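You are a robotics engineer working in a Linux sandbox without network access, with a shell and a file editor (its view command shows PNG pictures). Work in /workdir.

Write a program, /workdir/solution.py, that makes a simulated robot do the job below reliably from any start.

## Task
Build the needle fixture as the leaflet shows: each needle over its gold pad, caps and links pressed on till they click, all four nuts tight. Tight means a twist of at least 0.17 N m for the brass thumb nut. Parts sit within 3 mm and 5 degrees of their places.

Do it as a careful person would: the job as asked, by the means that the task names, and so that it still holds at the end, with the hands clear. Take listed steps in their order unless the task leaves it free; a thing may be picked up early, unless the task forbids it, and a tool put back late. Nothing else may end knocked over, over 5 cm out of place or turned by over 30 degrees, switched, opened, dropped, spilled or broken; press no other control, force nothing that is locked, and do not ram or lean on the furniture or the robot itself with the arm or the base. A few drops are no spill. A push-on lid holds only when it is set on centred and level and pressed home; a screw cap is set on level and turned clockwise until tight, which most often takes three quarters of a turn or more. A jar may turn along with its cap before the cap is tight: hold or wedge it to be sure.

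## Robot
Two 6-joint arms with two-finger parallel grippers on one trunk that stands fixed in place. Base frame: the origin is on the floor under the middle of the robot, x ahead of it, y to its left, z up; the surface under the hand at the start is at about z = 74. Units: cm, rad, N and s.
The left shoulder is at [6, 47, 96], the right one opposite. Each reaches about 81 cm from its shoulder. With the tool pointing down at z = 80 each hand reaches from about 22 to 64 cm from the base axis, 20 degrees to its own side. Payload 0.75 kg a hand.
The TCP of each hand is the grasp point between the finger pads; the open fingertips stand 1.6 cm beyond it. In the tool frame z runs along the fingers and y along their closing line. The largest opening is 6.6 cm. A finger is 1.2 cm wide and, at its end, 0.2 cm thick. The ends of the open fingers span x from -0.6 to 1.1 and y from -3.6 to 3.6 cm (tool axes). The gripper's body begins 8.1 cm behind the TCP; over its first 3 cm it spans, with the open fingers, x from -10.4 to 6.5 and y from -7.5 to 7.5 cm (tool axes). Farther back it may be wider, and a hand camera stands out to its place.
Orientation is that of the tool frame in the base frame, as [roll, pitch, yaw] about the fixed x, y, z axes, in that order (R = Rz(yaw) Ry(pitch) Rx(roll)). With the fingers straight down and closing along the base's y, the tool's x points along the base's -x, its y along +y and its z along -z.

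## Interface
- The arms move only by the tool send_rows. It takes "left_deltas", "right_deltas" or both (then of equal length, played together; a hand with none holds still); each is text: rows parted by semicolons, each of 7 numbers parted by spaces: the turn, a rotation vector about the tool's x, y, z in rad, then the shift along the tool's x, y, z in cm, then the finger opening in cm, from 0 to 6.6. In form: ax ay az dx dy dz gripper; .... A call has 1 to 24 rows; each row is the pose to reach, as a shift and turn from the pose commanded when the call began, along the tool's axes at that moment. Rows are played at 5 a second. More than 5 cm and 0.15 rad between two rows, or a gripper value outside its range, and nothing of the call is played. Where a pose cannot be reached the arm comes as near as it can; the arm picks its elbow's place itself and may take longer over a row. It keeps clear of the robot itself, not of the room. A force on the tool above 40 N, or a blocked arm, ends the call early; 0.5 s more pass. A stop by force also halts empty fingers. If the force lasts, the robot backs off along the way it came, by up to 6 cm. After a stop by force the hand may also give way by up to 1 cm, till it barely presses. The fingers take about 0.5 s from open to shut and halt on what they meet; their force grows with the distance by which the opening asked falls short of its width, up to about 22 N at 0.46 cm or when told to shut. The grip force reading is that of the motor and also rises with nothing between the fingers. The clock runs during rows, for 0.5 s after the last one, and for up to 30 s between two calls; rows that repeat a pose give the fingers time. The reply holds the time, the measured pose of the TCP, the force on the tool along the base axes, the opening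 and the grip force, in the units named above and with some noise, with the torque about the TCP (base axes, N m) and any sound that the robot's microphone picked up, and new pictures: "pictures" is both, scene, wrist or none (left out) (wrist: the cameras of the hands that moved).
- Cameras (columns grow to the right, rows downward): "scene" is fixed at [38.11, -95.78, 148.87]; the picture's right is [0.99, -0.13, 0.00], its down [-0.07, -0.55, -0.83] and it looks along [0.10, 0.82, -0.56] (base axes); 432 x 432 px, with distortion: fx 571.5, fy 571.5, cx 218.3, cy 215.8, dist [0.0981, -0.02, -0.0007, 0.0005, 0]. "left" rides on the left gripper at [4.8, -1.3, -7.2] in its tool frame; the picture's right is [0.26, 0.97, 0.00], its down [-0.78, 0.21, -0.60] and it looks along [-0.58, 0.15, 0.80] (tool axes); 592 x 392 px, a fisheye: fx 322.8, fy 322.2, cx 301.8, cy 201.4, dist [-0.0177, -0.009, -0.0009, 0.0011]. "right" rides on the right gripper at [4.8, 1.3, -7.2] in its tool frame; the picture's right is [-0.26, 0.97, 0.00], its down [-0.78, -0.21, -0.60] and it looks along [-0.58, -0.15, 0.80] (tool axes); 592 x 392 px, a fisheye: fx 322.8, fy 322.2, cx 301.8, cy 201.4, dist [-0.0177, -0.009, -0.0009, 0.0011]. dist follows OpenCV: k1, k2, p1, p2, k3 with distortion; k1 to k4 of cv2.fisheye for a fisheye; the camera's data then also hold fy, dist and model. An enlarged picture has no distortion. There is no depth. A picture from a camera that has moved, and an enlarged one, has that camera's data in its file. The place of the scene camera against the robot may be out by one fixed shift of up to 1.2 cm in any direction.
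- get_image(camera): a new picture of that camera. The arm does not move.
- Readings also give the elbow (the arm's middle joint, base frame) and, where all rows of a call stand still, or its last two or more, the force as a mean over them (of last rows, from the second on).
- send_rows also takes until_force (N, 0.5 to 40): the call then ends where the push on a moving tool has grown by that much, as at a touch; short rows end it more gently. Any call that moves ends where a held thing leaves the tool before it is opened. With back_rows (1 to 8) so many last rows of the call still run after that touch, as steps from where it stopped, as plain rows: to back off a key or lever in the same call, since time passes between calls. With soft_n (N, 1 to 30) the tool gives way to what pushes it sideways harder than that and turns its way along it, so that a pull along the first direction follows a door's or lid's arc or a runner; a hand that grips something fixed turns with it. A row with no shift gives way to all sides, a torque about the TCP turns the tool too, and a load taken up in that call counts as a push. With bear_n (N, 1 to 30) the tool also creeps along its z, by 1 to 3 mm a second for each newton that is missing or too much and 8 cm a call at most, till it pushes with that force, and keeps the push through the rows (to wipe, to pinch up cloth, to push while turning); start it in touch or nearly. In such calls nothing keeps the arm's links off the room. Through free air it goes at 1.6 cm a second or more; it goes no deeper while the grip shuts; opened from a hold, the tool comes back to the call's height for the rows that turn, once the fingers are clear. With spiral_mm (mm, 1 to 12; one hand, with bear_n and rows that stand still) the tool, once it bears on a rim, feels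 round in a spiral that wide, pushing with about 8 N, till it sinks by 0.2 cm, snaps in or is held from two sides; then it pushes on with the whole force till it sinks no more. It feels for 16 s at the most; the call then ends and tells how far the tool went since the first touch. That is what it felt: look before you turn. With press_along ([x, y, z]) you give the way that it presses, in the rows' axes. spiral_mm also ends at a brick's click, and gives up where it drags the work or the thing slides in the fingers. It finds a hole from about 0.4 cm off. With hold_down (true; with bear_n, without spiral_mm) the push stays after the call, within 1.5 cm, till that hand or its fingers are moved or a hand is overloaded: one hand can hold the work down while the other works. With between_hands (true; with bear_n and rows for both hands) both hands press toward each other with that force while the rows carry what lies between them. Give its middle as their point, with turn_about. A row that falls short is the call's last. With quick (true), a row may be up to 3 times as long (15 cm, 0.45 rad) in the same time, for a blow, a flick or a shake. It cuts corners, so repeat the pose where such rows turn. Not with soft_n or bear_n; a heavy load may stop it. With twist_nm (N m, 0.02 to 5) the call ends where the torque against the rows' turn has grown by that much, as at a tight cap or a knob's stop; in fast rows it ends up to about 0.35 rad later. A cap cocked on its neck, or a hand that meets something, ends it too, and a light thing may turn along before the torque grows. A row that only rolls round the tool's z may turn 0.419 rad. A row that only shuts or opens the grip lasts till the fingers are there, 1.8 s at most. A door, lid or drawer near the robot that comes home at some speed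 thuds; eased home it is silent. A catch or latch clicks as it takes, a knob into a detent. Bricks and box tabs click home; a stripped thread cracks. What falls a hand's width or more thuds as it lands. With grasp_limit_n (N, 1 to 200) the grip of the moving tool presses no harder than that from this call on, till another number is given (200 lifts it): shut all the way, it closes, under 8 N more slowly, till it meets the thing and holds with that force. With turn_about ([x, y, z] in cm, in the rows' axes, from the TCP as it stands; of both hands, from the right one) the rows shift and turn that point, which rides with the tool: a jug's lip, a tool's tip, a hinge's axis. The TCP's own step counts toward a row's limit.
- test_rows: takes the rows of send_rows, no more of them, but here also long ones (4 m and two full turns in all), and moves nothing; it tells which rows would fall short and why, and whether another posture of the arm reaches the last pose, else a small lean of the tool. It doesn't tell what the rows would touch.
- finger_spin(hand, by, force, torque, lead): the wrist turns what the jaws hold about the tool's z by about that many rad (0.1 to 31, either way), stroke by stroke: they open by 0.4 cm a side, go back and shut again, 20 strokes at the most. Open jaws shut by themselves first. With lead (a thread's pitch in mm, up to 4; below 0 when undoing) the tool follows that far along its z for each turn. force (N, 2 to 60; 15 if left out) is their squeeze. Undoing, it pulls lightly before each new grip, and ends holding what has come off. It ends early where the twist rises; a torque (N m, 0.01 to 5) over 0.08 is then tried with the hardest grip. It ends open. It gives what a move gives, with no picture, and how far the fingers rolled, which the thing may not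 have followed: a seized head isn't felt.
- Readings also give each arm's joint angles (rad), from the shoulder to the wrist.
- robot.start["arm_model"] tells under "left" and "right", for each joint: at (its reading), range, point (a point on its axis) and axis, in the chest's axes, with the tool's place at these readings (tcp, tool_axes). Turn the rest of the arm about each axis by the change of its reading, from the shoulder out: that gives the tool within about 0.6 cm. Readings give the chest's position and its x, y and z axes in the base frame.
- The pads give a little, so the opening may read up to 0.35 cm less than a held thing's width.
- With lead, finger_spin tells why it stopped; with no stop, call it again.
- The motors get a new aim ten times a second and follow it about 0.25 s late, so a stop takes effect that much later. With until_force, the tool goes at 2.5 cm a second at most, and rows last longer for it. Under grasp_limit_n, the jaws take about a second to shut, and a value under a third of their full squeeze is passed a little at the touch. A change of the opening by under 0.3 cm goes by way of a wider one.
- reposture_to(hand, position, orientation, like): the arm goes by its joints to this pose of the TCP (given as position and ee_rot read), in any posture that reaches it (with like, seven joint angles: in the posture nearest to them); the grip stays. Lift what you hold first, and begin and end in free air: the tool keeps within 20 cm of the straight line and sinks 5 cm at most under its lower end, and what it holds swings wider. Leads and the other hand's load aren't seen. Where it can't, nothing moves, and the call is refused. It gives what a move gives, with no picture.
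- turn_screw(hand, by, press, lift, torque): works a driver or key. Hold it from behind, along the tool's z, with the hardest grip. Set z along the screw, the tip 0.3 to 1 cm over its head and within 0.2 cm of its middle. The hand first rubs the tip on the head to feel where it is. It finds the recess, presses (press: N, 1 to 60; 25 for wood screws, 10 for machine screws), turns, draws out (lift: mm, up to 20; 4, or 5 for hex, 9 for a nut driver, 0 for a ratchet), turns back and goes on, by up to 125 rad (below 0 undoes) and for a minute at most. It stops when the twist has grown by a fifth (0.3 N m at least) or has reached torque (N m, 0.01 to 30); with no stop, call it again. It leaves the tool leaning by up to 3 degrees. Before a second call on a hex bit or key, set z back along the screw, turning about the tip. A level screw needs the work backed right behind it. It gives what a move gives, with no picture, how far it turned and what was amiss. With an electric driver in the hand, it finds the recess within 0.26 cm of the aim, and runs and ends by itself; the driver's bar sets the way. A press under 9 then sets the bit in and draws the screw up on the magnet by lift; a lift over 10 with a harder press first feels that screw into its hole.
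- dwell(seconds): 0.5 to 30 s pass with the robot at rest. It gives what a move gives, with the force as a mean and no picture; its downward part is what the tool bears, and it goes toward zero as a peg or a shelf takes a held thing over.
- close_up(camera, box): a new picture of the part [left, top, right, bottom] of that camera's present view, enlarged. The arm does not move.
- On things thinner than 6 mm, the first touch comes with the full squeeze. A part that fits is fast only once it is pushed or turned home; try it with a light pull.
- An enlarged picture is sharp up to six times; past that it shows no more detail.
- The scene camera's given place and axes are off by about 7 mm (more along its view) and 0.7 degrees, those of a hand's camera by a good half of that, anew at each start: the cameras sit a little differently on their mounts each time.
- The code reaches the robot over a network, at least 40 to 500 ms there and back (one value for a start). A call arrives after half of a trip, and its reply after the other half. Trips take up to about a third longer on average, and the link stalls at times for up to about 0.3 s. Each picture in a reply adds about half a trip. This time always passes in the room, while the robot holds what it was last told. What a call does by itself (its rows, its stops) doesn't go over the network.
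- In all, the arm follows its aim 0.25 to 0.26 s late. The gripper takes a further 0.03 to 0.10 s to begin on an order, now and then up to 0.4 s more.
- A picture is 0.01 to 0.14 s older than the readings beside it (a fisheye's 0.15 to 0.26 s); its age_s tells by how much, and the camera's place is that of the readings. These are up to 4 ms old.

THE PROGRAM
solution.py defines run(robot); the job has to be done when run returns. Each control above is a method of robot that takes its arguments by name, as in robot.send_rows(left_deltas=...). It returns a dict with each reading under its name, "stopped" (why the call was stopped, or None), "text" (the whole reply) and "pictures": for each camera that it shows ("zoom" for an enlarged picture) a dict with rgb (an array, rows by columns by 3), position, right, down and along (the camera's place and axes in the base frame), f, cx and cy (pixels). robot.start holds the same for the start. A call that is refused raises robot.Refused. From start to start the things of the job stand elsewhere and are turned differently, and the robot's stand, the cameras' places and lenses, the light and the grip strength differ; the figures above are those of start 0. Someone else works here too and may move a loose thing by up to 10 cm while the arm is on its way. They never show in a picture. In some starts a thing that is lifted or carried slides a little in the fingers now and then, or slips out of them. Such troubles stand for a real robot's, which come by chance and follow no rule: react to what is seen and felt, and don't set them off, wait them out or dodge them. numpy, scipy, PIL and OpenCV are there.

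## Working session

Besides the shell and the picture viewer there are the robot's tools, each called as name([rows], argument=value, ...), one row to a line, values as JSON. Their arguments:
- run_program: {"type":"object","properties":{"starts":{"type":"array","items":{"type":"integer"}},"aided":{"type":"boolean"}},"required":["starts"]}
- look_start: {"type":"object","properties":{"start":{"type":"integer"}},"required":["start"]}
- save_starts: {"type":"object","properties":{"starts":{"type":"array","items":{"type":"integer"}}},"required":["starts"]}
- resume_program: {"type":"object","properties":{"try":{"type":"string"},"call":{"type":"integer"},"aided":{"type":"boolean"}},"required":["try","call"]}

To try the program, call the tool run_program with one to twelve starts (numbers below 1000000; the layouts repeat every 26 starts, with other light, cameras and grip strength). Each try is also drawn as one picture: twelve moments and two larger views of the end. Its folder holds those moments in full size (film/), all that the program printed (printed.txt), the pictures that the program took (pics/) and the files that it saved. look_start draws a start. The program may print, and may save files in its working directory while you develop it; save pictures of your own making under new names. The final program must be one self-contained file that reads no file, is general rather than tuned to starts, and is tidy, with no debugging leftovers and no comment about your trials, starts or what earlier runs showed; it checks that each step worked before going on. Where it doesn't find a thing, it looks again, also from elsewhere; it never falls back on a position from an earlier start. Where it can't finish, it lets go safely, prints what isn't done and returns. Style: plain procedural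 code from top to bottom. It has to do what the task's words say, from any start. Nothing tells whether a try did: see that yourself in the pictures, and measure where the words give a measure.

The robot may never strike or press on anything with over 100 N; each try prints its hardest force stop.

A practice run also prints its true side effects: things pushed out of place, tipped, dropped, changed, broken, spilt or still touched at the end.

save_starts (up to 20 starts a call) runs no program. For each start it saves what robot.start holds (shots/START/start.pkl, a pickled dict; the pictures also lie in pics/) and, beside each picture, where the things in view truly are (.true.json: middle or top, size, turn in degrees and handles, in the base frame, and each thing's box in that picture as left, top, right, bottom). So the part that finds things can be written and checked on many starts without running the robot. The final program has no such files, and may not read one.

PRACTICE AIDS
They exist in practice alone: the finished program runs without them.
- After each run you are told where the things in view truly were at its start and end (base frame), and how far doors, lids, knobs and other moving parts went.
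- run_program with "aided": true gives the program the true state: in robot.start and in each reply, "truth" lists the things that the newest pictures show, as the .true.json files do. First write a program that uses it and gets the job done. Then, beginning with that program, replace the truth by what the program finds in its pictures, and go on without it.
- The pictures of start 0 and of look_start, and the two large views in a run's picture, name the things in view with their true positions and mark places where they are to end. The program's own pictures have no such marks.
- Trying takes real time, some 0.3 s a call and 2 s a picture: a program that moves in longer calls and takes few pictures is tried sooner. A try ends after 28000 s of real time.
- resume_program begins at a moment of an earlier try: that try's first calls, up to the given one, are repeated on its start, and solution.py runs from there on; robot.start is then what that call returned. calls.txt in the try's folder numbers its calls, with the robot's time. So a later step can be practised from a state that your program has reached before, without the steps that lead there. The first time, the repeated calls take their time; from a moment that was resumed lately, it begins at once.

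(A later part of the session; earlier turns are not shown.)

```bash
cd /workdir; ls; ls src dev runs; wc -l src/*.py; cat dev/build.sh; cat src/00_head.py src/03_parts.py src/05_dots.py src/10_geom.py
```

```text
__pycache__
dev
pics
runs
shots
solution.py
src
start0
dev:
a1.py
a10.py
a11.py
a12.py
a13.py
a14.py
a2.py
a3.py
a4.py
a5.py
a6.py
a7.py
a8.py
a9.py
ba1.pkl
ba2.pkl
build.sh
common.py
dims.py
e1.py
e10.py
e11.py
e12.py
e13.py
e14.py
e2.py
e3.py
e4.py
e5.py
e6.py
e7.py
e8.py
e9.py
hook.py
kin.pkl
lay.py
lib0.py
off.py
s1.py
s2.py
s3.py
sol.py
t1.py
t2.py
t3.py
t4.py
t5.py
t6.py
t7.py
t8.py
t9.py
vis.py
x1.py

runs:
002_start0
003_start0
004_start0
005_start0
006_start17
007_start17
008_start12
008_start17
009_start12
009_start17
009_start3
010_start0
010_start11
010_start3
011_start1
011_start2
011_start7
012_start0
012_start4
012_start9
013_start0
013_start4
013_start9
014_start13
014_start17
014_start2
014_start5
014_start7
014_start8
015_start17
016_start17
017_start17
017_start43

src:
00_head.py
03_parts.py
05_dots.py
10_geom.py
20_arm.py
30_camera.py
40_calibrate.py
45_start.py
50_shapes.py
55_map.py
57_stock.py
60_hand.py
   45 src/00_head.py
   39 src/03_parts.py
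   19 src/05_dots.py
   86 src/10_geom.py
  189 src/20_arm.py
  139 src/30_camera.py
  164 src/40_calibrate.py
  109 src/45_start.py
  322 src/50_shapes.py
   52 src/55_map.py
   88 src/57_stock.py
   42 src/60_hand.py
 1294 total
#!/bin/bash
# usage: build.sh [dev files]
cd /workdir
if [ -n "$1" ]; then cat src/*.py dev/hook.py $(for f in "$@"; do echo dev/$f; done) > solution.py; else cat src/*.py > solution.py; fi
cat src/*.py > dev/sol.py
python3 -m py_compile solution.py
"""Builds the needle fixture.  Lengths are in cm and angles in rad."""
from functools import cache

import cv2
import numpy as np
from numpy.linalg import inv
from scipy import fft
from scipy.spatial import cKDTree
from scipy.spatial.transform import Rotation

# The arms.
JOINTS = [0, 1, 3, 4, 5, 6]
OPEN = 6.6
TIP_IN_TOOL = (0.3, 0.0, 1.6)
LAG_LOW = np.array([-2.5, -0.66, -13.0, -3.0, -4.0, -2.5]) / 1000
LAG_HIGH = np.array([2.5, -0.1, -3.0, 3.0, 3.0, 2.5]) / 1000
ERROR_SPREAD = np.array([0.015, 0.01, 0.02, 0.05, 0.05, 0.05, 0.7, 0.7, 0.7, 0.006, 0.006, 0.006,
                         0.7, 0.7, 0.4, 0.006, 0.006, 0.003, 0.004, 0.006, 0.006])
ARM_NOISE = np.repeat([0.02, 0.001], 3)
# One finger, from the middle of its tip's inner edge: its outline, and solids that hold it.
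FINGER_OUTLINE = [[0.495, 0.018, 0.018], [-0.495, 0.0, -0.018], [0.486, 0.175, 0.049],
                  [1.123, 1.51, -3.1], [-1.601, 0.307, -3.1]]
FINGER_HULLS = [
    [[0.5, 0, 0], [-0.5, 0, 0], [0.5, 0.18, 0.05], [-0.5, 0.18, 0.05], [1.35, 0.4, -4.2], [1.35, 2.0, -4.2],
     [-2.0, 0.4, -4.2], [-2.0, 2.0, -4.2]],
    [[1.5, 0.4, -4.2], [1.5, 3.0, -4.2], [-2.0, 0.4, -4.2], [-2.0, 3.0, -4.2], [2.0, 0.4, -7.5], [2.0, 3.0, -7.5],
     [-3.0, 0.6, -7.5], [-3.0, 3.0, -7.5]],
]
EDGE_SLOPE = 0.6
SURE = 0.66

# The bench and the base.
TABLE = 74.0
PLATE_TOP = TABLE + 1.1
PLATE_HALF = np.array([7.5, 10.0])
# Distance, angle ahead of the fingers, lean, turn and roll of the views that measure an arm.
CALIBRATION_VIEWS = [(34, 0.55, 0.1, 0.0, 0.0), (28, 0.5, 0.15, -0.6, 0.2), (25, 0.3, 0.5, -0.3, -0.2),
                     (30, 0.15, 0.6, 0.2, 0.1), (26, 0.5, 0.1, 0.5, -0.2), (38, 0.75, -0.1, 0.2, 0.0),
                     (25, 0.6, 0.0, -0.1, 0.0), (30, 0.4, 0.3, 0.4, 0.0), (30, 0.4, 0.3, -0.4, 0.0),
                     (34, 0.3, 0.5, 0.0, 0.0)]
# The map of the table: its corner, its size in cells, and the heights at which it tells what is solid.
MAP_LOW = np.array([18.0, -62.0])
MAP_SIZE = (280, 496)
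CELL = 0.25
LEVELS = np.arange(1.0, 15.0)

# The parts.  A solid is (x, y, bottom, top, radius) or (x, y, bottom, top, half along x, half along y);
# a mark is an outline on one: (x, y, z, radius) or (x, y, z, half along x, half along y).
# "period" is the turn about z after which a part looks the same; "rests" are (roll, pitch, height) as it may lie.
QUARTER = np.pi / 2
SHAPES = {
    "nest": {"colour": "blue", "count": 1, "period": np.pi, "rests": [(0, 0, 0)],
             "solids": [(0, 0, 0, 1.24, 4.75, 2.83), (5.6, 0, 0, 1.24, 0.935), (-5.6, 0, 0, 1.24, 0.935)],
             "marks": [(0, 0, 1.24, 4.35, 2.5), (5.6, 0, 1.24, 0.33), (-5.6, 0, 1.24, 0.33)]},
    "board": {"colour": "red", "count": 1, "period": 2 * np.pi, "rests": [(0, 0, 0)],
              "solids": [(0, 0, 0, 0.16, 4.3, 2.39), (0, -0.9, 0.16, 1.64, 1.09, 0.735)],
              "marks": [(x, 1.6, 0.17, 0.295) for x in (-3, -1, 1, 3)]},
    "cap": {"colour": "white", "count": 2, "period": 0, "rests": [(0, 0, 0), (0, 1.05, 0), (0, np.pi, 0)],
            "solids": [(0, 0, 0, 0.25, 1.6), (0, 0, 0.25, 1.68, 0.785)], "marks": []},
    "pillar": {"colour": "steel", "count": 4, "period": 0, "rests": [(0, 0, 0), (0, QUARTER, 0)],
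               "solids": [(0, 0, 0, 2.4, 0.79)], "marks": [(0, 0, 2.4, 0.35), (0, 0, 0, 0.35)]},
    "nut": {"colour": "brass", "count": 4, "period": 0, "rests": [(0, 0, 0), (0, QUARTER, 0), (0, np.pi, 0)],
            "solids": [(0, 0, 0.82, 1.85, 1.19), (0, 0, 0, 0.82, 0.82)],
            "marks": [(0, 0, 1.93, 1.07), (0, 0, 1.93, 0.335), (0, 0, 0, 0.335)]},
}
for COLOUR in ("red", "black"):
    SHAPES[COLOUR + " link"] = {
        "colour": COLOUR, "count": 1, "period": np.pi, "rests": [(0, 0, 0), (QUARTER, 0, 0), (np.pi, 0, 0)], "marks": [],
        "solids": [(0, 0, 1.15, 3.08, 1.46, 0.46), (0.95, 0, 0, 1.15, 0.2), (-0.95, 0, 0, 1.15, 0.2)]}
for COLOUR, LENGTH in (("red", 8.1), ("yellow", 7.02), ("green", 7.02), ("black", 8.1)):
    SHAPES[COLOUR + " arm"] = {
        "colour": COLOUR, "count": 1, "period": 2 * np.pi,
        "rests": [(0, -0.16, 0), (0, 0, 0.9), (QUARTER, 0.07, 0), (0, -0.55, 0)],
        "solids": [(0, 0, 0, 0.89, 0.895), ((LENGTH + 0.85) / 2, 0, 0.02, 0.86, (LENGTH - 0.85) / 2, 0.285),
                   (LENGTH - 0.28, 0, -1.19, 0.02, 0.05)],
        "marks": [(0, 0, 0.89, 0.34), (0, 0, 0, 0.34)]}
# Ranges of log(red / green), log(blue / green) and log(brightness) for each colour.
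COLOURS = {
    "red": [(0.4, 3), (-0.15, 0.6), (3, 6)], "yellow": [(-0.05, 0.35), (-2, -0.3), (3.5, 6)],
    "brass": [(-0.05, 0.4), (-2, -0.25), (3.5, 6)], "green": [(-2, -0.35), (-0.8, -0.08), (3, 6)],
    "blue": [(-0.7, -0.2), (0.1, 0.7), (4.4, 6)], "black": [(-0.25, 0.1), (-0.1, 0.3), (0, 4.7)],
    "white": [(-0.15, 0.08), (-0.08, 0.15), (5.0, 6)], "steel": [(-0.25, 0.1), (-0.1, 0.3), (4.0, 6)],
}
RANDOM = np.random.default_rng(0)
# Solder dots printed on the base, in hundredths of a cm from its middle.
DOTS = np.reshape([
    -689, 462, -615, -29, -600, -382, -572, 622, -565, 133, -556, 20, -545, -93, -532, 502, -515,
    -110, -512, 50, -482, -11, -473, -237, -472, -544, -466, 940, -465, -344, -435, 48, -422, -695,
    -416, 62, -406, -455, -390, -572, -378, 778, -357, -866, -342, -4, -336, -800, -333, 382, -329,
    121, -328, -354, -326, -456, -319, -375, -304, -839, -304, -623, -298, 792, -295, -28, -255,
    703, -245, 26, -231, 538, -219, -186, -213, -940, -205, -396, -204, 410, -199, 435, -198, -252,
    -197, -732, -185, 304, -162, -364, -152, -137, -152, -567, -138, 844, -122, -550, -113, 59,
    -110, -909, -95, -464, -87, 850, -81, 132, -63, 6, -49, -297, -46, -940, -33, 27, -15, 93, -15,
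    -819, 4, -610, 20, -640, 43, -719, 45, -611, 54, 247, 78, -238, 82, 118, 85, 200, 87, 292, 87,
    -480, 88, 775, 115, 332, 116, 622, 121, -793, 127, -554, 127, -408, 128, -281, 131, -453, 139,
    230, 145, 586, 153, -371, 157, -107, 178, 372, 182, 310, 187, -584, 202, -354, 261, -441, 274,
    -906, 281, 409, 321, -747, 333, 732, 335, 476, 335, -210, 336, 142, 337, -37, 354, 419, 382,
    -197, 392, 556, 403, 895, 409, -719, 411, -400, 413, -750, 415, 303, 418, -98, 420, 589, 422,
    63, 454, -394, 466, -596, 467, -533, 481, 706, 483, -757, 483, 532, 534, -628, 545, 877, 551,
    -20, 569, -638, 574, -299, 591, 306, 596, 551, 599, 448, 605, -529, 619, 388, 622, 548, 648,
    592, 652, 801, 674, 941,
], (-1, 2)) / 100
DOTS = np.c_[DOTS, np.zeros(len(DOTS))]


# ---------------------------------------------------------------- geometry

def rot(vector):
    return cv2.Rodrigues(np.asarray(vector, float))[0]


def rot_z(angle):
    return rot([0, 0, angle])


def rot_vector(R):
    return Rotation.from_matrix(R).as_rotvec()


def frame(p=(0, 0, 0), R=None):
    T = np.eye(4)
    T[:3, 3] = p
    if R is not None:
        T[:3, :3] = R
    return T


def flat_frame(x, y, z, yaw=0.0):
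    return frame((x, y, z), rot_z(yaw))


def step_frame(x):
    """The frame that shifts by x[:3] and turns by x[3:6]."""
    return frame(x[:3], rot(x[3:6]))


def frame_step(T):
    return np.r_[T[:3, 3], rot_vector(T[:3, :3])]


def shifted(T, shift):
    return frame(T[:3, 3] + shift, T[:3, :3])


def raised(T, height):
    return shifted(T, np.array([0, 0, height]))


def apply(T, points):
    return np.asarray(points, float) @ T[:3, :3].T + T[:3, 3]


def yaw_of(T):
    return np.arctan2(T[1, 0], T[0, 0])


def lean_of(T):
    return np.arccos(np.clip(T[2, 2], -1, 1))


def wrap(angle):
    return (angle + np.pi) % (2 * np.pi) - np.pi


def squared_up(R):
    u, _, v = np.linalg.svd(np.asarray(R, float))
    return u @ v


def blend(A, B, t):
    turn = rot_vector(A[:3, :3].T @ B[:3, :3])
    return frame(A[:3, 3] + t * (B[:3, 3] - A[:3, 3]), A[:3, :3] @ rot(t * turn))


def hand_frame(tip, yaw=0.0, lean=0.0):
    """Fingertips at tip, pointing down and leaning forward along the heading yaw."""
    return frame(tip, rot_z(yaw) @ rot([0, -lean, 0]) @ np.diag([-1.0, 1.0, -1.0]))


def solve(residual, x, scale, rounds=4, step=1e-5):
    """Least squares on residual(x) = (misses, priors), trusting misses over scale less; gives x and its information."""
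    x = np.array(x, float)
    for _ in range(rounds):
        misses, priors = residual(x)
        r = np.r_[misses, priors]
        weight = np.r_[1 / np.sqrt(1 + (misses / scale) ** 2), np.ones(len(priors))]
        J = np.array([(np.concatenate(residual(x + step * e)) - r) * weight / step for e in np.eye(len(x))]).T
        x = x - np.linalg.lstsq(J, r * weight, rcond=None)[0]
    return x, J.T @ J
```

```bash
cd /workdir; cat src/20_arm.py src/30_camera.py src/40_calibrate.py src/45_start.py
```

```text
# ---------------------------------------------------------------- arm model

def new_arm(robot, side):
    start = robot.start
    model = start["arm_model"][side]
    chest = np.array(start["chest position"], float)
    axes = np.array(model["axis"], float)[JOINTS]
    tool = frame(np.array(model["tcp"]) + chest, squared_up(np.transpose(model["tool_axes"])))
    picture = start["pictures"][side]
    arm = {
        "side": side, "sign": 1 if side == "left" else -1,
        "zero": np.array(model["at"])[JOINTS], "range": np.array(model["range"])[JOINTS],
        "points": np.array(model["point"])[JOINTS] + chest,
        "axes": axes / np.linalg.norm(axes, axis=1, keepdims=True),
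        "tool": tool, "aim": tool, "q": np.array(model["at"])[JOINTS], "grip": OPEN,
        "lens": {key: picture[key] for key in ("f", "fy", "cx", "cy", "dist", "model")},
        "size": picture["rgb"].shape[1::-1],
        "mounts": [inv(tool) @ picture_frame(picture)],
        "errors": np.zeros(len(ERROR_SPREAD)), "sights": [], "trim": np.zeros(6),
        "reply": start, "width": OPEN, "held": None,
    }
    arm["mount"] = arm["mounts"][0]
    arm["tip"] = inv(arm["mount"]) @ frame(TIP_IN_TOOL)
    return arm


def picture_frame(picture):
    axes = np.transpose([picture["right"], picture["down"], picture["along"]])
    return frame(picture["position"], squared_up(axes))


def forward(arm, q):
    """The tool's frame as the motors read it, and its Jacobian."""
    R, t = np.eye(3), np.zeros(3)
    axes, points = np.empty((6, 3)), np.empty((6, 3))
    for j, turn in enumerate(q - arm["zero"]):
        axis, point = arm["axes"][j], arm["points"][j]
        axes[j], points[j] = R @ axis, R @ point + t
        Q = rot(axis * turn)
        t, R = t + R @ (point - Q @ point), R @ Q
    T = frame(t, R) @ arm["tool"]
    return T, np.r_[np.cross(axes, T[:3, 3] - points).T, axes.T]


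def true_camera(arm, q, errors=None):
    """The camera's true frame: joint offsets, sag, the camera's mount and the arm's foot."""
    e = arm["errors"] if errors is None else errors
    T, J = forward(arm, q + e[:6])
    sag = J @ (np.r_[0, e[17:21], 0] * J[2] / 30)
    T = frame(T[:3, 3] + sag[:3], rot(sag[3:]) @ T[:3, :3])
    lean = rot([e[15], e[16], 0])
    shoulder = arm["points"][1]
    return frame(shoulder - lean @ shoulder + e[12:15], lean) @ T @ step_frame(e[6:12]) @ arm["mount"]


def true_tip(arm, q=None):
    """The frame midway between the fingertips, with the tool's axes."""
    return true_camera(arm, arm["q"] if q is None else q) @ arm["tip"]


def first_guess(arm, T):
    """Joint angles for a tool frame, elbow up, from the lengths of the links."""
    shoulder, elbow, wrist = arm["points"][[1, 2, 4]]
    upper, fore = np.linalg.norm(elbow - shoulder), np.linalg.norm(wrist - elbow)
    reach = T[:3, 3] - T[:3, 2] * np.linalg.norm(arm["tool"][:3, 3] - wrist) - shoulder
    span = np.linalg.norm(reach)
    bend = (span ** 2 - upper ** 2 - fore ** 2) / (2 * upper * fore)
    if abs(bend) >= 0.995:
        return None
    bend = np.arccos(bend)
    upper_tilt = np.arccos(reach[2] / span) - np.arctan2(fore * np.sin(bend), upper + fore * np.cos(bend))
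    offset = np.arccos((elbow - shoulder)[2] / upper) - arm["zero"][1]
    heading = np.arctan2(reach[1], reach[0])
    q = np.array([heading * arm["axes"][0, 2], upper_tilt - offset, bend + offset, 0, 0, 0])
    local = rot([0, np.pi / 2 - q[1] - q[2], 0]) @ rot_z(-heading) @ T[:3, 2]
    q[4] = np.arccos(np.clip(local[0], -1, 1))
    q[3] = arm["sign"] * np.arctan2(-local[1], -local[2])
    T0, J = forward(arm, q)
    q[5] = rot_vector(T[:3, :3] @ T0[:3, :3].T) @ J[3:, 5]
    return q


def read_joints(arm, T, q):
    """Joint angles near q at which the motors read the tool frame T."""
    for _ in range(3):
        T0, J = forward(arm, q)
        q = q + np.linalg.solve(J, np.r_[T[:3, 3] - T0[:3, 3], rot_vector(T[:3, :3] @ T0[:3, :3].T)])
    return q


def joints_for(arm, tip, near=None):
    """Joint readings that truly put the fingertips at the frame tip, or None."""
    q = first_guess(arm, tip @ inv(arm["mount"] @ arm["tip"])) if near is None else near
    for _ in range(12 if q is not None else 0):
        T = true_tip(arm, q)
        tool, J = forward(arm, q)
        turn = rot_vector(tip[:3, :3] @ T[:3, :3].T)
        shift = tip[:3, 3] - T[:3, 3] - np.cross(turn, T[:3, 3] - tool[:3, 3])
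        change = np.linalg.lstsq(J, np.r_[shift, turn], rcond=None)[0]
        q = q + change * min(1.0, 0.3 / (np.abs(change).max() + 1e-9))
        if np.abs(change).max() < 1e-4:
            return q
    return None


def margin_of(arm, q):
    """How far the joints are from their stops and from a straight elbow or wrist, in rad."""
    if q is None:
        return -1.0
    stops = np.minimum(q - arm["range"][:, 0], arm["range"][:, 1] - q) - [0, 0.01, 0, 0, 0.05, 0.08]
    return min(stops.min(), q[2] - 0.55, q[4] - 0.3, 1.9 - abs(q[3]))


# ---------------------------------------------------------------- moving

def take_reply(arm, reply):
    side = arm["side"]
    tool = frame(reply[side + "_position"], Rotation.from_euler("xyz", reply[side + "_ee_rot"]).as_matrix())
    q = np.array(reply[side + "_joint angles"])[JOINTS]
    T, J = forward(arm, q)
    miss = np.r_[tool[:3, 3] - T[:3, 3], rot_vector(tool[:3, :3] @ T[:3, :3].T), np.zeros(6)]
    weight = np.repeat([100, 1500, 1000, 1000], 3)
    arm["q"] = q + np.linalg.lstsq(np.r_[J, np.eye(6)] * weight[:, None], miss * weight, rcond=None)[0]
    arm["reply"] = reply
    arm["width"] = reply[side + "_grip_width"]


def lags(arm, q):
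    """By how much each joint's command leads it when it moves toward less and toward more."""
    reach = abs(forward(arm, q)[1][2, 1])
    low, high = LAG_LOW.copy(), LAG_HIGH.copy()
    low[1], high[1] = low[1] * reach, high[1] * reach
    return low + arm["trim"], high + arm["trim"]


def lead(arm, q, way):
    """The command that makes the joints pass q; way runs from -1 to 1 for each."""
    low, high = lags(arm, q)
    return q + (low + high) / 2 + way * (high - low) / 2


def play(robot, arm, commands, grip=None, **options):
    """Sends joint commands as rows; grip is one opening or one for each row."""
    grips = np.broadcast_to(arm["grip"] if grip is None else grip, len(commands))
    for first in range(0, len(commands), 24):
        rows = []
        for q, opening in zip(commands[first:first + 24], grips[first:]):
            step = frame_step(inv(arm["aim"]) @ forward(arm, q)[0])
            rows.append(np.r_[step[3:].round(3), step[:3].round(2), round(float(opening), 2)])
        text = ";".join(" ".join("%.3f" % value for value in row) for row in rows)
        reply = robot.send_rows(**{arm["side"] + "_deltas": text}, pictures="none", **options)
        arm["aim"] = arm["aim"] @ frame(rows[-1][3:6], rot(rows[-1][:3]))
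        arm["grip"] = rows[-1][6]
        take_reply(arm, reply)
        if reply["stopped"]:
            return reply["stopped"]
    return None


def take_command(robot, arm, q):
    """Commands a pose outright, so that the rows that follow start from a known one."""
    T = forward(arm, lead(arm, q, 0))[0]
    angles = Rotation.from_matrix(T[:3, :3]).as_euler("xyz")
    reply = robot.reposture_to(hand=arm["side"], position=T[:3, 3].tolist(), orientation=angles.tolist(),
                               like=np.insert(q, 2, 0).tolist())
    arm["aim"] = T
    take_reply(arm, reply)


def commands_along(arm, path, stride, swing=0.13):
    """Rows through the joint path, no longer than stride (cm) and swing (rad)."""
    out = []
    for a, b in zip(path, path[1:]):
        frames = [forward(arm, a + (b - a) * t)[0] for t in np.linspace(0, 1, 5)]
        steps = np.array([frame_step(inv(A) @ B) for A, B in zip(frames, frames[1:])])
        shift, turn = np.linalg.norm(steps[:, :3], axis=1).max(), np.linalg.norm(steps[:, 3:], axis=1).max()
        count = int(np.ceil(max(4 * shift / stride, 4 * turn / swing, 1e-6)))
        way = np.clip((b - a) / 0.002, -1, 1)
        out += [lead(arm, a + (b - a) * (i + 1) / count, way) for i in range(count)]
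    return out


def follow(robot, arm, path, stride=3.0, grip=None, rest=1):
    """Moves from where the arm is through the joint path, and eases off at its end."""
    commands = commands_along(arm, [arm["q"]] + list(path), stride)
    eased = (commands[-1] + lead(arm, path[-1], 0)) / 2
    return play(robot, arm, commands + commands[-1:] + [eased] * rest, grip)


# ---------------------------------------------------------------- pictures

def project(view, points):
    """Pixels of points given in the frame in which view["frame"] is the camera."""
    T = view["frame"]
    X = (np.atleast_2d(points) - T[:3, 3]) @ T[:3, :3]
    if view.get("model") == "fisheye":
        radius = np.hypot(X[:, 0], X[:, 1]) + 1e-9
        angle = np.arctan2(radius, X[:, 2])
        bent = np.polyval(np.r_[view["dist"][::-1], 1], np.minimum(angle, 1.3) ** 2) * angle
        plane = X[:, :2] * (bent / radius)[:, None]
    else:
        plane = X[:, :2] / np.maximum(X[:, 2:], 1e-3)
    return plane * [view["f"], view.get("fy", view["f"])] + [view["cx"], view["cy"]]


def seen_from(view, T):
    return dict(view, frame=T)


def inside(view, pixels, border=4):
    height, width = view["rgb"].shape[:2]
    return (pixels.min(axis=-1) > border) & (pixels[..., 0] < width - border) & (pixels[..., 1] < height - border)


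def sample(image, pixels):
    pixels = np.clip(pixels, -1e4, 1e4).astype(np.float32)
    return cv2.remap(image, pixels[..., 0], pixels[..., 1], cv2.INTER_LINEAR, borderMode=cv2.BORDER_REPLICATE)


def look(robot, arm, points=None, least=50):
    """A picture from the hand's camera, enlarged to hold the given points."""
    if points is None:
        picture = robot.get_image(camera=arm["side"])["pictures"][arm["side"]]
    else:
        pixels = project(dict(arm["lens"], frame=true_camera(arm, arm["q"])), points)
        size = np.array(arm["size"])
        pixels = np.clip(pixels, 0, size)
        half = np.clip(np.ptp(pixels, axis=0).max() / 2, least, size.min() / 2 - 1)
        middle = np.clip((pixels.min(axis=0) + pixels.max(axis=0)) / 2, half, size - half)
        box = np.r_[middle - half, middle + half].round().astype(int).tolist()
        picture = robot.close_up(camera=arm["side"], box=box)["pictures"]["zoom"]
    read = picture_frame(picture)
    if len(arm["mounts"]) < 8:
        arm["mounts"].append(inv(forward(arm, arm["q"])[0]) @ read)
        arm["mount"] = frame(np.median([T[:3, 3] for T in arm["mounts"]], axis=0),
                             squared_up(sum(T[:3, :3] for T in arm["mounts"])))
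    arm["q"] = read_joints(arm, read @ inv(arm["mount"]), arm["q"])
    return new_view(picture, arm, true_camera(arm, arm["q"]))


def new_view(picture, arm, camera):
    view = {key: picture[key] for key in ("rgb", "f", "fy", "cx", "cy", "dist", "model") if key in picture}
    view.update(read=picture_frame(picture), q=arm["q"], frame=camera, tip=arm["tip"], width=arm["width"])
    view["clear"] = clear_of_fingers(view)
    return view


def finger_points(points, side, width):
    return np.array(points) * [1, side, 1] + [0, side * width / 2, 0]


def clear_of_fingers(view):
    """For each pixel, the angle to the nearest finger or border of the picture."""
    mask = np.zeros(view["rgb"].shape[:2], np.uint8)
    own = seen_from(view, inv(view["tip"]))
    for side in (-1, 1):
        for hull in FINGER_HULLS:
            corners = finger_points(hull, side, view["width"])
            cloud = corners[:, None] + np.linspace(0, 1, 6)[:, None, None, None] * (corners - corners[:, None])
            pixels = np.clip(project(own, cloud.reshape(-1, 3)), -4000, 4000)
            cv2.fillConvexPoly(mask, cv2.convexHull(pixels.astype(np.int32)), 1)
    mask[[0, -1]] = mask[:, [0, -1]] = 1
    return cv2.distanceTransform(1 - mask, cv2.DIST_L2, 3) / view["f"]


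def shown(view, pixels, margin=0.012):
    return sample(view["clear"], pixels if pixels.ndim == 3 else pixels[None]).reshape(pixels.shape[:-1]) > margin


def softened(view, blur):
    return cv2.GaussianBlur(view["rgb"].astype(np.float32), (0, 0), blur)


def cut_out(view, centre, radius, scale):
    """The view turned to centre and cut to radius around it, at scale pixels a cm."""
    eye = view["frame"][:3, 3]
    distance = np.linalg.norm(centre - eye)
    along = (centre - eye) / distance
    down = np.cross(along, view["frame"][:3, 0])
    down /= np.linalg.norm(down)
    half = int(radius * scale)
    cut = {"frame": frame(eye, np.c_[np.cross(down, along), down, along]), "f": scale * distance, "cx": half, "cy": half}
    v, u = np.mgrid[-half:half + 1, -half:half + 1] / scale
    pixels = project(view, apply(cut["frame"], np.c_[u.ravel(), v.ravel(), np.full(u.size, distance)]))
    pixels = pixels.reshape(u.shape + (2,))
    shrink = np.linalg.norm(pixels[half, half + 1] - pixels[half, half])
    cut["rgb"] = sample(softened(view, 0.3 + 0.4 * shrink), pixels)
    cut["clear"] = sample(view["clear"], pixels)
    cut["clear"][[0, -1]] = cut["clear"][:, [0, -1]] = 0
    cut["smooth"] = softened(cut, 0.7)
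    return cut


def from_above(view, low, high, z, scale):
    """The picture laid on the level plane at z; rows run along x and columns along y."""
    x, y = np.meshgrid(np.arange(low[0], high[0], 1 / scale), np.arange(low[1], high[1], 1 / scale), indexing="ij")
    pixels = project(view, np.c_[x.ravel(), y.ravel(), np.full(x.size, z)]).reshape(x.shape + (2,))
    return sample(view["rgb"], pixels), pixels


def line(a, b, spacing=0.15, trim=0.06):
    """Points along an edge, each with its direction."""
    a, b = np.array(a, float), np.array(b, float)
    length = np.linalg.norm(b - a)
    t = np.linspace(trim / length, 1 - trim / length, max(2, int(length / spacing)))[:, None]
    return np.c_[a + (b - a) * t, np.tile((b - a) / length, (len(t), 1))]


def find_edges(view, edges, reach):
    """For each model point, the best edge in the picture within reach pixels across it."""
    pixels = project(view, edges[:, :3])
    along = project(view, edges[:, :3] + 0.01 * edges[:, 3:]) - pixels
    along /= np.linalg.norm(along, axis=1, keepdims=True) + 1e-12
    across = np.c_[-along[:, 1], along[:, 0]]
    offsets = np.arange(-reach - 2, reach + 2.1, 0.5)
    spots = pixels[:, None] + offsets[:, None] * across[:, None]
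    profile = sum(sample(view["smooth"], spots + k * along[:, None]) for k in (-1.5, 0, 1.5)) / 3
    slope = np.linalg.norm(profile[:, 4:] - profile[:, :-4], axis=2) / np.sqrt(40 + profile[:, 2:-2].mean(axis=2))
    offsets, middle = offsets[3:-3], slope[:, 1:-1]
    peak = (middle >= slope[:, 2:]) & (middle > slope[:, :-2])
    best = (np.sqrt(middle) * peak * np.exp(-0.5 * (offsets / reach) ** 2)).argmax(axis=1)
    rows = np.arange(len(best))
    before, top, after = slope[rows, best], slope[rows, best + 1], slope[rows, best + 2]
    offset = offsets[best] + 0.25 * (after - before) / (2 * top - before - after + 1e-6) * peak[rows, best]
    found = peak[rows, best] & (top > EDGE_SLOPE) & inside(view, pixels)
    return pixels + offset[:, None] * across, across, found


# ---------------------------------------------------------------- the base as a measure

def find_dots(view, scale=30):
    """Bright dots on the blue plate, for a view whose frame is given in the base's axes."""
    low, high = -PLATE_HALF - 1.5, PLATE_HALF + 1.5
    image, pixels = from_above(view, low, high, 0, scale)
    light = image[..., 0] * np.float32(0.6) + image[..., 1] * np.float32(0.4)
    blob = cv2.GaussianBlur(light, (0, 0), 1.5) - cv2.GaussianBlur(light, (0, 0), 3.5)
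    light = cv2.GaussianBlur(light, (0, 0), 1.2)
    ring = cv2.circle(np.zeros((13, 13), np.uint8), (6, 6), 6, 1, 1)
    ground = cv2.medianBlur(image, 15).astype(int)
    dot = ((blob == cv2.dilate(blob, np.ones((5, 5)))) & (blob > 2) & (light - cv2.dilate(light, ring) > 6)
           & (ground[..., 2] > ground[..., 0] + 15) & inside(view, pixels))
    i, j = np.nonzero(dot[1:-1, 1:-1])
    i, j = i + 1, j + 1
    di = (blob[i + 1, j] - blob[i - 1, j]) / (4 * blob[i, j] - 2 * blob[i + 1, j] - 2 * blob[i - 1, j] + 1e-6)
    dj = (blob[i, j + 1] - blob[i, j - 1]) / (4 * blob[i, j] - 2 * blob[i, j + 1] - 2 * blob[i, j - 1] + 1e-6)
    points = np.c_[low[0] + (i + di) / scale, low[1] + (j + dj) / scale, np.zeros(len(i))]
    return points, project(view, points)


def match_dots(points, slack, turns, scales):
    """The pairs of seen and printed dots that most agree on one shift."""
    best = (np.zeros(0, int), np.zeros(0, int))
    middle = points.mean(axis=0)
    for turn in turns:
        for scale in scales:
            shifts = (DOTS[None] - (scale * (points - middle) @ rot_z(turn).T + middle)[:, None])[..., :2]
            i, j = np.nonzero(np.abs(shifts).max(axis=2) < slack)
            if len(i) <= len(best[0]):
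                continue
            tree = cKDTree(shifts[i, j])
            agree = tree.query_ball_point(tree.data[tree.query_ball_point(tree.data, 0.13, return_length=True).argmax()], 0.16)
            if len(agree) > len(best[0]):
                best = (i[agree], j[agree])
    return best


def sight_plate(view, plate, rough=False):
    """The camera's frame in the base's axes, measured from the dots, with its information; or None."""
    prior = T = inv(plate) @ view["frame"]
    spread = np.repeat([2.0, 0.08] if rough else [0.5, 0.01], 3)
    points, pixels = find_dots(seen_from(view, T))
    if len(points) < 6:
        return None
    if rough:
        i, j = match_dots(points, 3.0, np.radians(np.arange(-9, 9.1, 1.5)), (0.92, 0.96, 1.0, 1.04, 1.08))
    else:
        i, j = match_dots(points, 0.7, np.radians([0, -1, 1]), (1.0,))
    for tolerance in (0.3, 0.2, 0.12, 0.08) if rough else (0.15, 0.08):
        if len(i) < 6:
            return None

        def miss(x):
            moved = T @ step_frame(x)
            error = project(seen_from(view, moved), DOTS[j]) - pixels[i]
            return error.ravel() / 0.3, frame_step(inv(prior) @ moved) / spread

        x, information = solve(miss, np.zeros(6), 30 * tolerance, rounds=5)
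        T = T @ step_frame(x)
        points, pixels = find_dots(seen_from(view, T)) if rough else (points, pixels)
        if not len(points):
            return None
        gaps = np.linalg.norm(project(seen_from(view, T), DOTS)[None] - pixels[:, None], axis=2)
        size = view["f"] / np.linalg.norm(points - T[:3, 3], axis=1)
        i = np.nonzero(gaps.min(axis=1) < tolerance * size)[0]
        j = gaps.argmin(axis=1)[i]
    if len(i) < (18 if rough else 7):
        return None
    return {"frame": T, "information": information, "count": len(i), "read": view["read"], "q": view["q"]}


def refit(bench, arm, move_plate):
    """Fits the arm's errors, and the base's place if asked, to all the arm's sights of the base."""
    plate = bench["plate"]
    sights = arm["sights"][:12] + arm["sights"][12:][-12:]
    joints = [read_joints(arm, s["read"] @ inv(arm["mount"]), s["q"]) for s in sights]
    weights = [np.linalg.cholesky(inv(inv(s["information"]) + np.diag(ARM_NOISE ** 2))).T for s in sights]
    count = len(ERROR_SPREAD)

    def placed(x):
        return plate @ flat_frame(x[count], x[count + 1], 0, x[count + 2])

    def miss(x):
        parts = []
        for sight, q, weight in zip(sights, joints, weights):
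            where = placed(x) if sight["plate"] is plate else sight["plate"]
            parts.append(weight @ frame_step(inv(where @ sight["frame"]) @ true_camera(arm, q, x[:count])))
        return np.concatenate(parts), np.r_[x[:count] / ERROR_SPREAD, x[count:] / (3.0 if move_plate else 1e-4)]

    x, _ = solve(miss, np.r_[arm["errors"], 0, 0, 0], 8.0, rounds=4 if len(sights) < 5 else 2)
    arm["errors"] = x[:count]
    plate[:] = placed(x)


def find_plate(views):
    """The base's rough frame: the place and turn at which a plate covers the most blue."""
    low, high, scale = np.array([20, -50]), np.array([85, 50]), 2
    blue = 0
    for view in views:
        image, pixels = from_above(view, low, high, PLATE_TOP, scale)
        r, g, b = image.astype(int).transpose(2, 0, 1)
        blue = blue + shown(view, pixels) * np.where((b > 1.6 * r + 10) & (b > 1.15 * g), 1.0, -0.4)
    blue = np.clip(blue, -0.4, 1).astype(np.float32)
    best = (0.3, None)
    for yaw in np.radians(np.arange(-88, 90, 4)):
        x, y = np.mgrid[-30:31, -30:31] / scale
        local = np.abs(np.stack([x, y], axis=2) @ rot_z(yaw)[:2, :2])
        within = (local < PLATE_HALF).all(axis=2)
        rim = (local < PLATE_HALF + 1.5).all(axis=2) & ~within
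        score = cv2.filter2D(blue, -1, ((within * 1.0 - rim) / within.sum()).astype(np.float32))
        if score.max() > best[0]:
            i, j = np.unravel_index(score.argmax(), score.shape)
            best = (score.max(), flat_frame(low[0] + i / scale, low[1] + j / scale, PLATE_TOP, yaw))
    return best[1]


def plate_corners(plate, extra=0.0, z=0.0):
    x, y = PLATE_HALF + extra
    return apply(plate, [[x, y, z], [-x, y, z], [-x, -y, z], [x, -y, z]])


# ---------------------------------------------------------------- the fingers as a measure

def measure_fingers(arm, view):
    """Finds the fingertips' frame against the camera from the outline of the open fingers."""
    view = dict(view, smooth=softened(view, 0.8))
    edges = []
    for side in (-1, 1):
        near, far, outer, back, front = finger_points(FINGER_OUTLINE, side, view["width"])
        edges += [line(near, far, 0.06), line(outer, (outer + back) / 2, 0.08), line(far, front, 0.12)]
    edges = np.concatenate(edges)
    nominal = inv(frame(TIP_IN_TOOL)) @ arm["mount"]
    dark = cv2.GaussianBlur(np.log(view["smooth"].mean(axis=2) + 10), (0, 0), 3.0)
    centres = np.array([finger_points([[0, 0.3, -1.0]], np.sign(e[1]), view["width"])[0] for e in edges])

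    def contrast(shift):
        own = seen_from(view, shifted(nominal, shift))
        pixels = project(own, edges[:, :3])
        along = project(own, edges[:, :3] + 0.01 * edges[:, 3:]) - pixels
        across = along[:, ::-1] * [-1, 1] / np.linalg.norm(along, axis=1, keepdims=True)
        across *= np.sign(((pixels - project(own, centres)) * across).sum(axis=1))[:, None]
        sides = sample(dark, np.array([pixels + 5 * across, pixels - 5 * across]))
        return np.clip(sides[0] - sides[1], -0.7, 0.7).mean()

    grid = np.mgrid[-1.2:1.3:0.2, -1.0:1.1:0.2, -1.5:1.6:0.25].reshape(3, -1).T
    T = shifted(nominal, max(grid, key=contrast))
    for reach in (14, 8, 4, 2):
        pixels, across, found = find_edges(seen_from(view, T), edges, reach)

        def miss(x):
            moved = step_frame(x) @ T
            error = ((project(seen_from(view, moved), edges[found, :3]) - pixels[found]) * across[found]).sum(axis=1)
            off = np.r_[moved[:3, 3] - nominal[:3, 3], rot_vector(moved[:3, :3] @ nominal[:3, :3].T)]
            return error, off / np.repeat([0.6, 0.005], 3)

        x, _ = solve(miss, np.zeros(6), reach / 4)
        share = (np.abs(miss(x)[0]) < 1.0).sum() / len(edges)
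        T = step_frame(x) @ T
    if share > 0.6:
        arm["tip"] = inv(T)
    return share > 0.6


# ---------------------------------------------------------------- getting about

def heading_to(arm, point):
    offset = np.asarray(point)[:2] - arm["points"][1, :2]
    return np.arctan2(offset[1], offset[0])


def reach_to(arm, point):
    return np.linalg.norm(np.asarray(point)[:2] - arm["points"][1, :2])


def reachable(arm, tip, least=0.0):
    q = joints_for(arm, tip)
    return q if margin_of(arm, q) > least else None


def viewpoint(arm, target, distance, ahead, lean=0.0, turn=0.0, roll=0.0):
    """The fingertips' frame from which the camera sees target so far off, at an angle ahead of the fingers."""
    hand = hand_frame((0, 0, 0), heading_to(arm, target) + turn, lean) @ frame(R=rot([roll, 0, 0]))
    camera = inv(arm["tip"])[:3, 3]
    way = np.array([-np.sin(ahead), -camera[1] / 10, np.cos(ahead)])
    return shifted(hand, target - hand[:3, :3] @ (camera + distance * way))


def travel(robot, arm, q, stride=4.0):
    """Goes to the joint angles q without sinking below the lower end of the way."""
    ends = [true_tip(arm), true_tip(arm, q)]
    path = [q]
    if np.linalg.norm(ends[0][:3, 3] - ends[1][:3, 3]) > 8:
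        middle = (arm["q"] + q) / 2
        tip = true_tip(arm, middle)
        short = (ends[0][2, 3] + ends[1][2, 3]) / 2 - tip[2, 3]
        lifted = joints_for(arm, raised(tip, short), middle) if short > 0.3 else None
        path = [lifted, q] if margin_of(arm, lifted) > 0 else path
    return follow(robot, arm, path, stride)


def home_joints(arm):
    place = np.array([28, 38 * arm["sign"], 98])
    return joints_for(arm, hand_frame(place, heading_to(arm, place)))


def view_from(robot, arm, target, distance, ahead, lean=0.0, turn=0.0, roll=0.0, floor=TABLE + 11):
    """Takes the camera to a viewpoint, leaning further if it is out of reach."""
    for more in np.radians([0, 8, 16, 24, 32, 40]):
        tip = viewpoint(arm, target, distance, ahead, lean + more, turn, roll)
        q = reachable(arm, tip, 0.02) if tip[2, 3] >= floor else None
        if q is not None:
            travel(robot, arm, q)
            return True
    return False


# ---------------------------------------------------------------- finding the base, and each arm's errors

def start_view(robot, arm):
    picture = robot.start["pictures"][arm["side"]]
    return new_view(picture, arm, picture_frame(picture))


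def add_sight(bench, arm, view, rough=False):
    sight = sight_plate(view, bench["plate"], rough)
    if sight is not None:
        arm["sights"].append(dict(sight, plate=bench["plate"]))
    return sight


def locate_base(robot, bench, arm, guess):
    """Finds the base near guess by its colour and then by its dots."""
    for distance, lean, turn in ((36, 0.0, 0.0), (32, 0.3, -0.4), (40, 0.2, 0.4)):
        if not view_from(robot, arm, guess, distance, 0.55, lean, turn):
            continue
        plate = find_plate([look(robot, arm)])
        if plate is None:
            continue
        guess = plate[:3, 3]
        view = look(robot, arm, plate_corners(plate))
        for turn in np.radians([0, 15, -15, 180, 90, -90]):
            sight = sight_plate(view, plate @ frame(R=rot_z(turn)), rough=True)
            if sight is not None:
                seen = view["frame"] @ inv(sight["frame"])
                bench["plate"] = flat_frame(seen[0, 3], seen[1, 3], PLATE_TOP, yaw_of(seen))
                arm["sights"].append(dict(sight, plate=bench["plate"]))
                refit(bench, arm, True)
                return True
    return False


def calibrate(robot, bench, arm, move_plate):
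    """Looks at the base from several sides and fits the arm's errors to what is seen."""
    good = 0
    for pose in CALIBRATION_VIEWS:
        if good >= 7 or not view_from(robot, arm, bench["plate"][:3, 3], *pose):
            continue
        view = look(robot, arm, plate_corners(bench["plate"], -1.0))
        if add_sight(bench, arm, view, rough=len(arm["sights"]) < 3) or add_sight(bench, arm, view, rough=True):
            good += 1
            refit(bench, arm, move_plate)
    return good >= 4


def look_down(robot, arm, target, turn=0.0):
    """A wide picture of the table round target, or None if the arm can't get over it."""
    if not view_from(robot, arm, np.r_[target[:2], TABLE], 34, 0.33, 0.0, turn):
        return None
    camera = inv(arm["tip"])[:3, 3]
    return look(robot, arm, apply(true_tip(arm), [camera + [-0.4, -0.13, 1]]), least=140)
```

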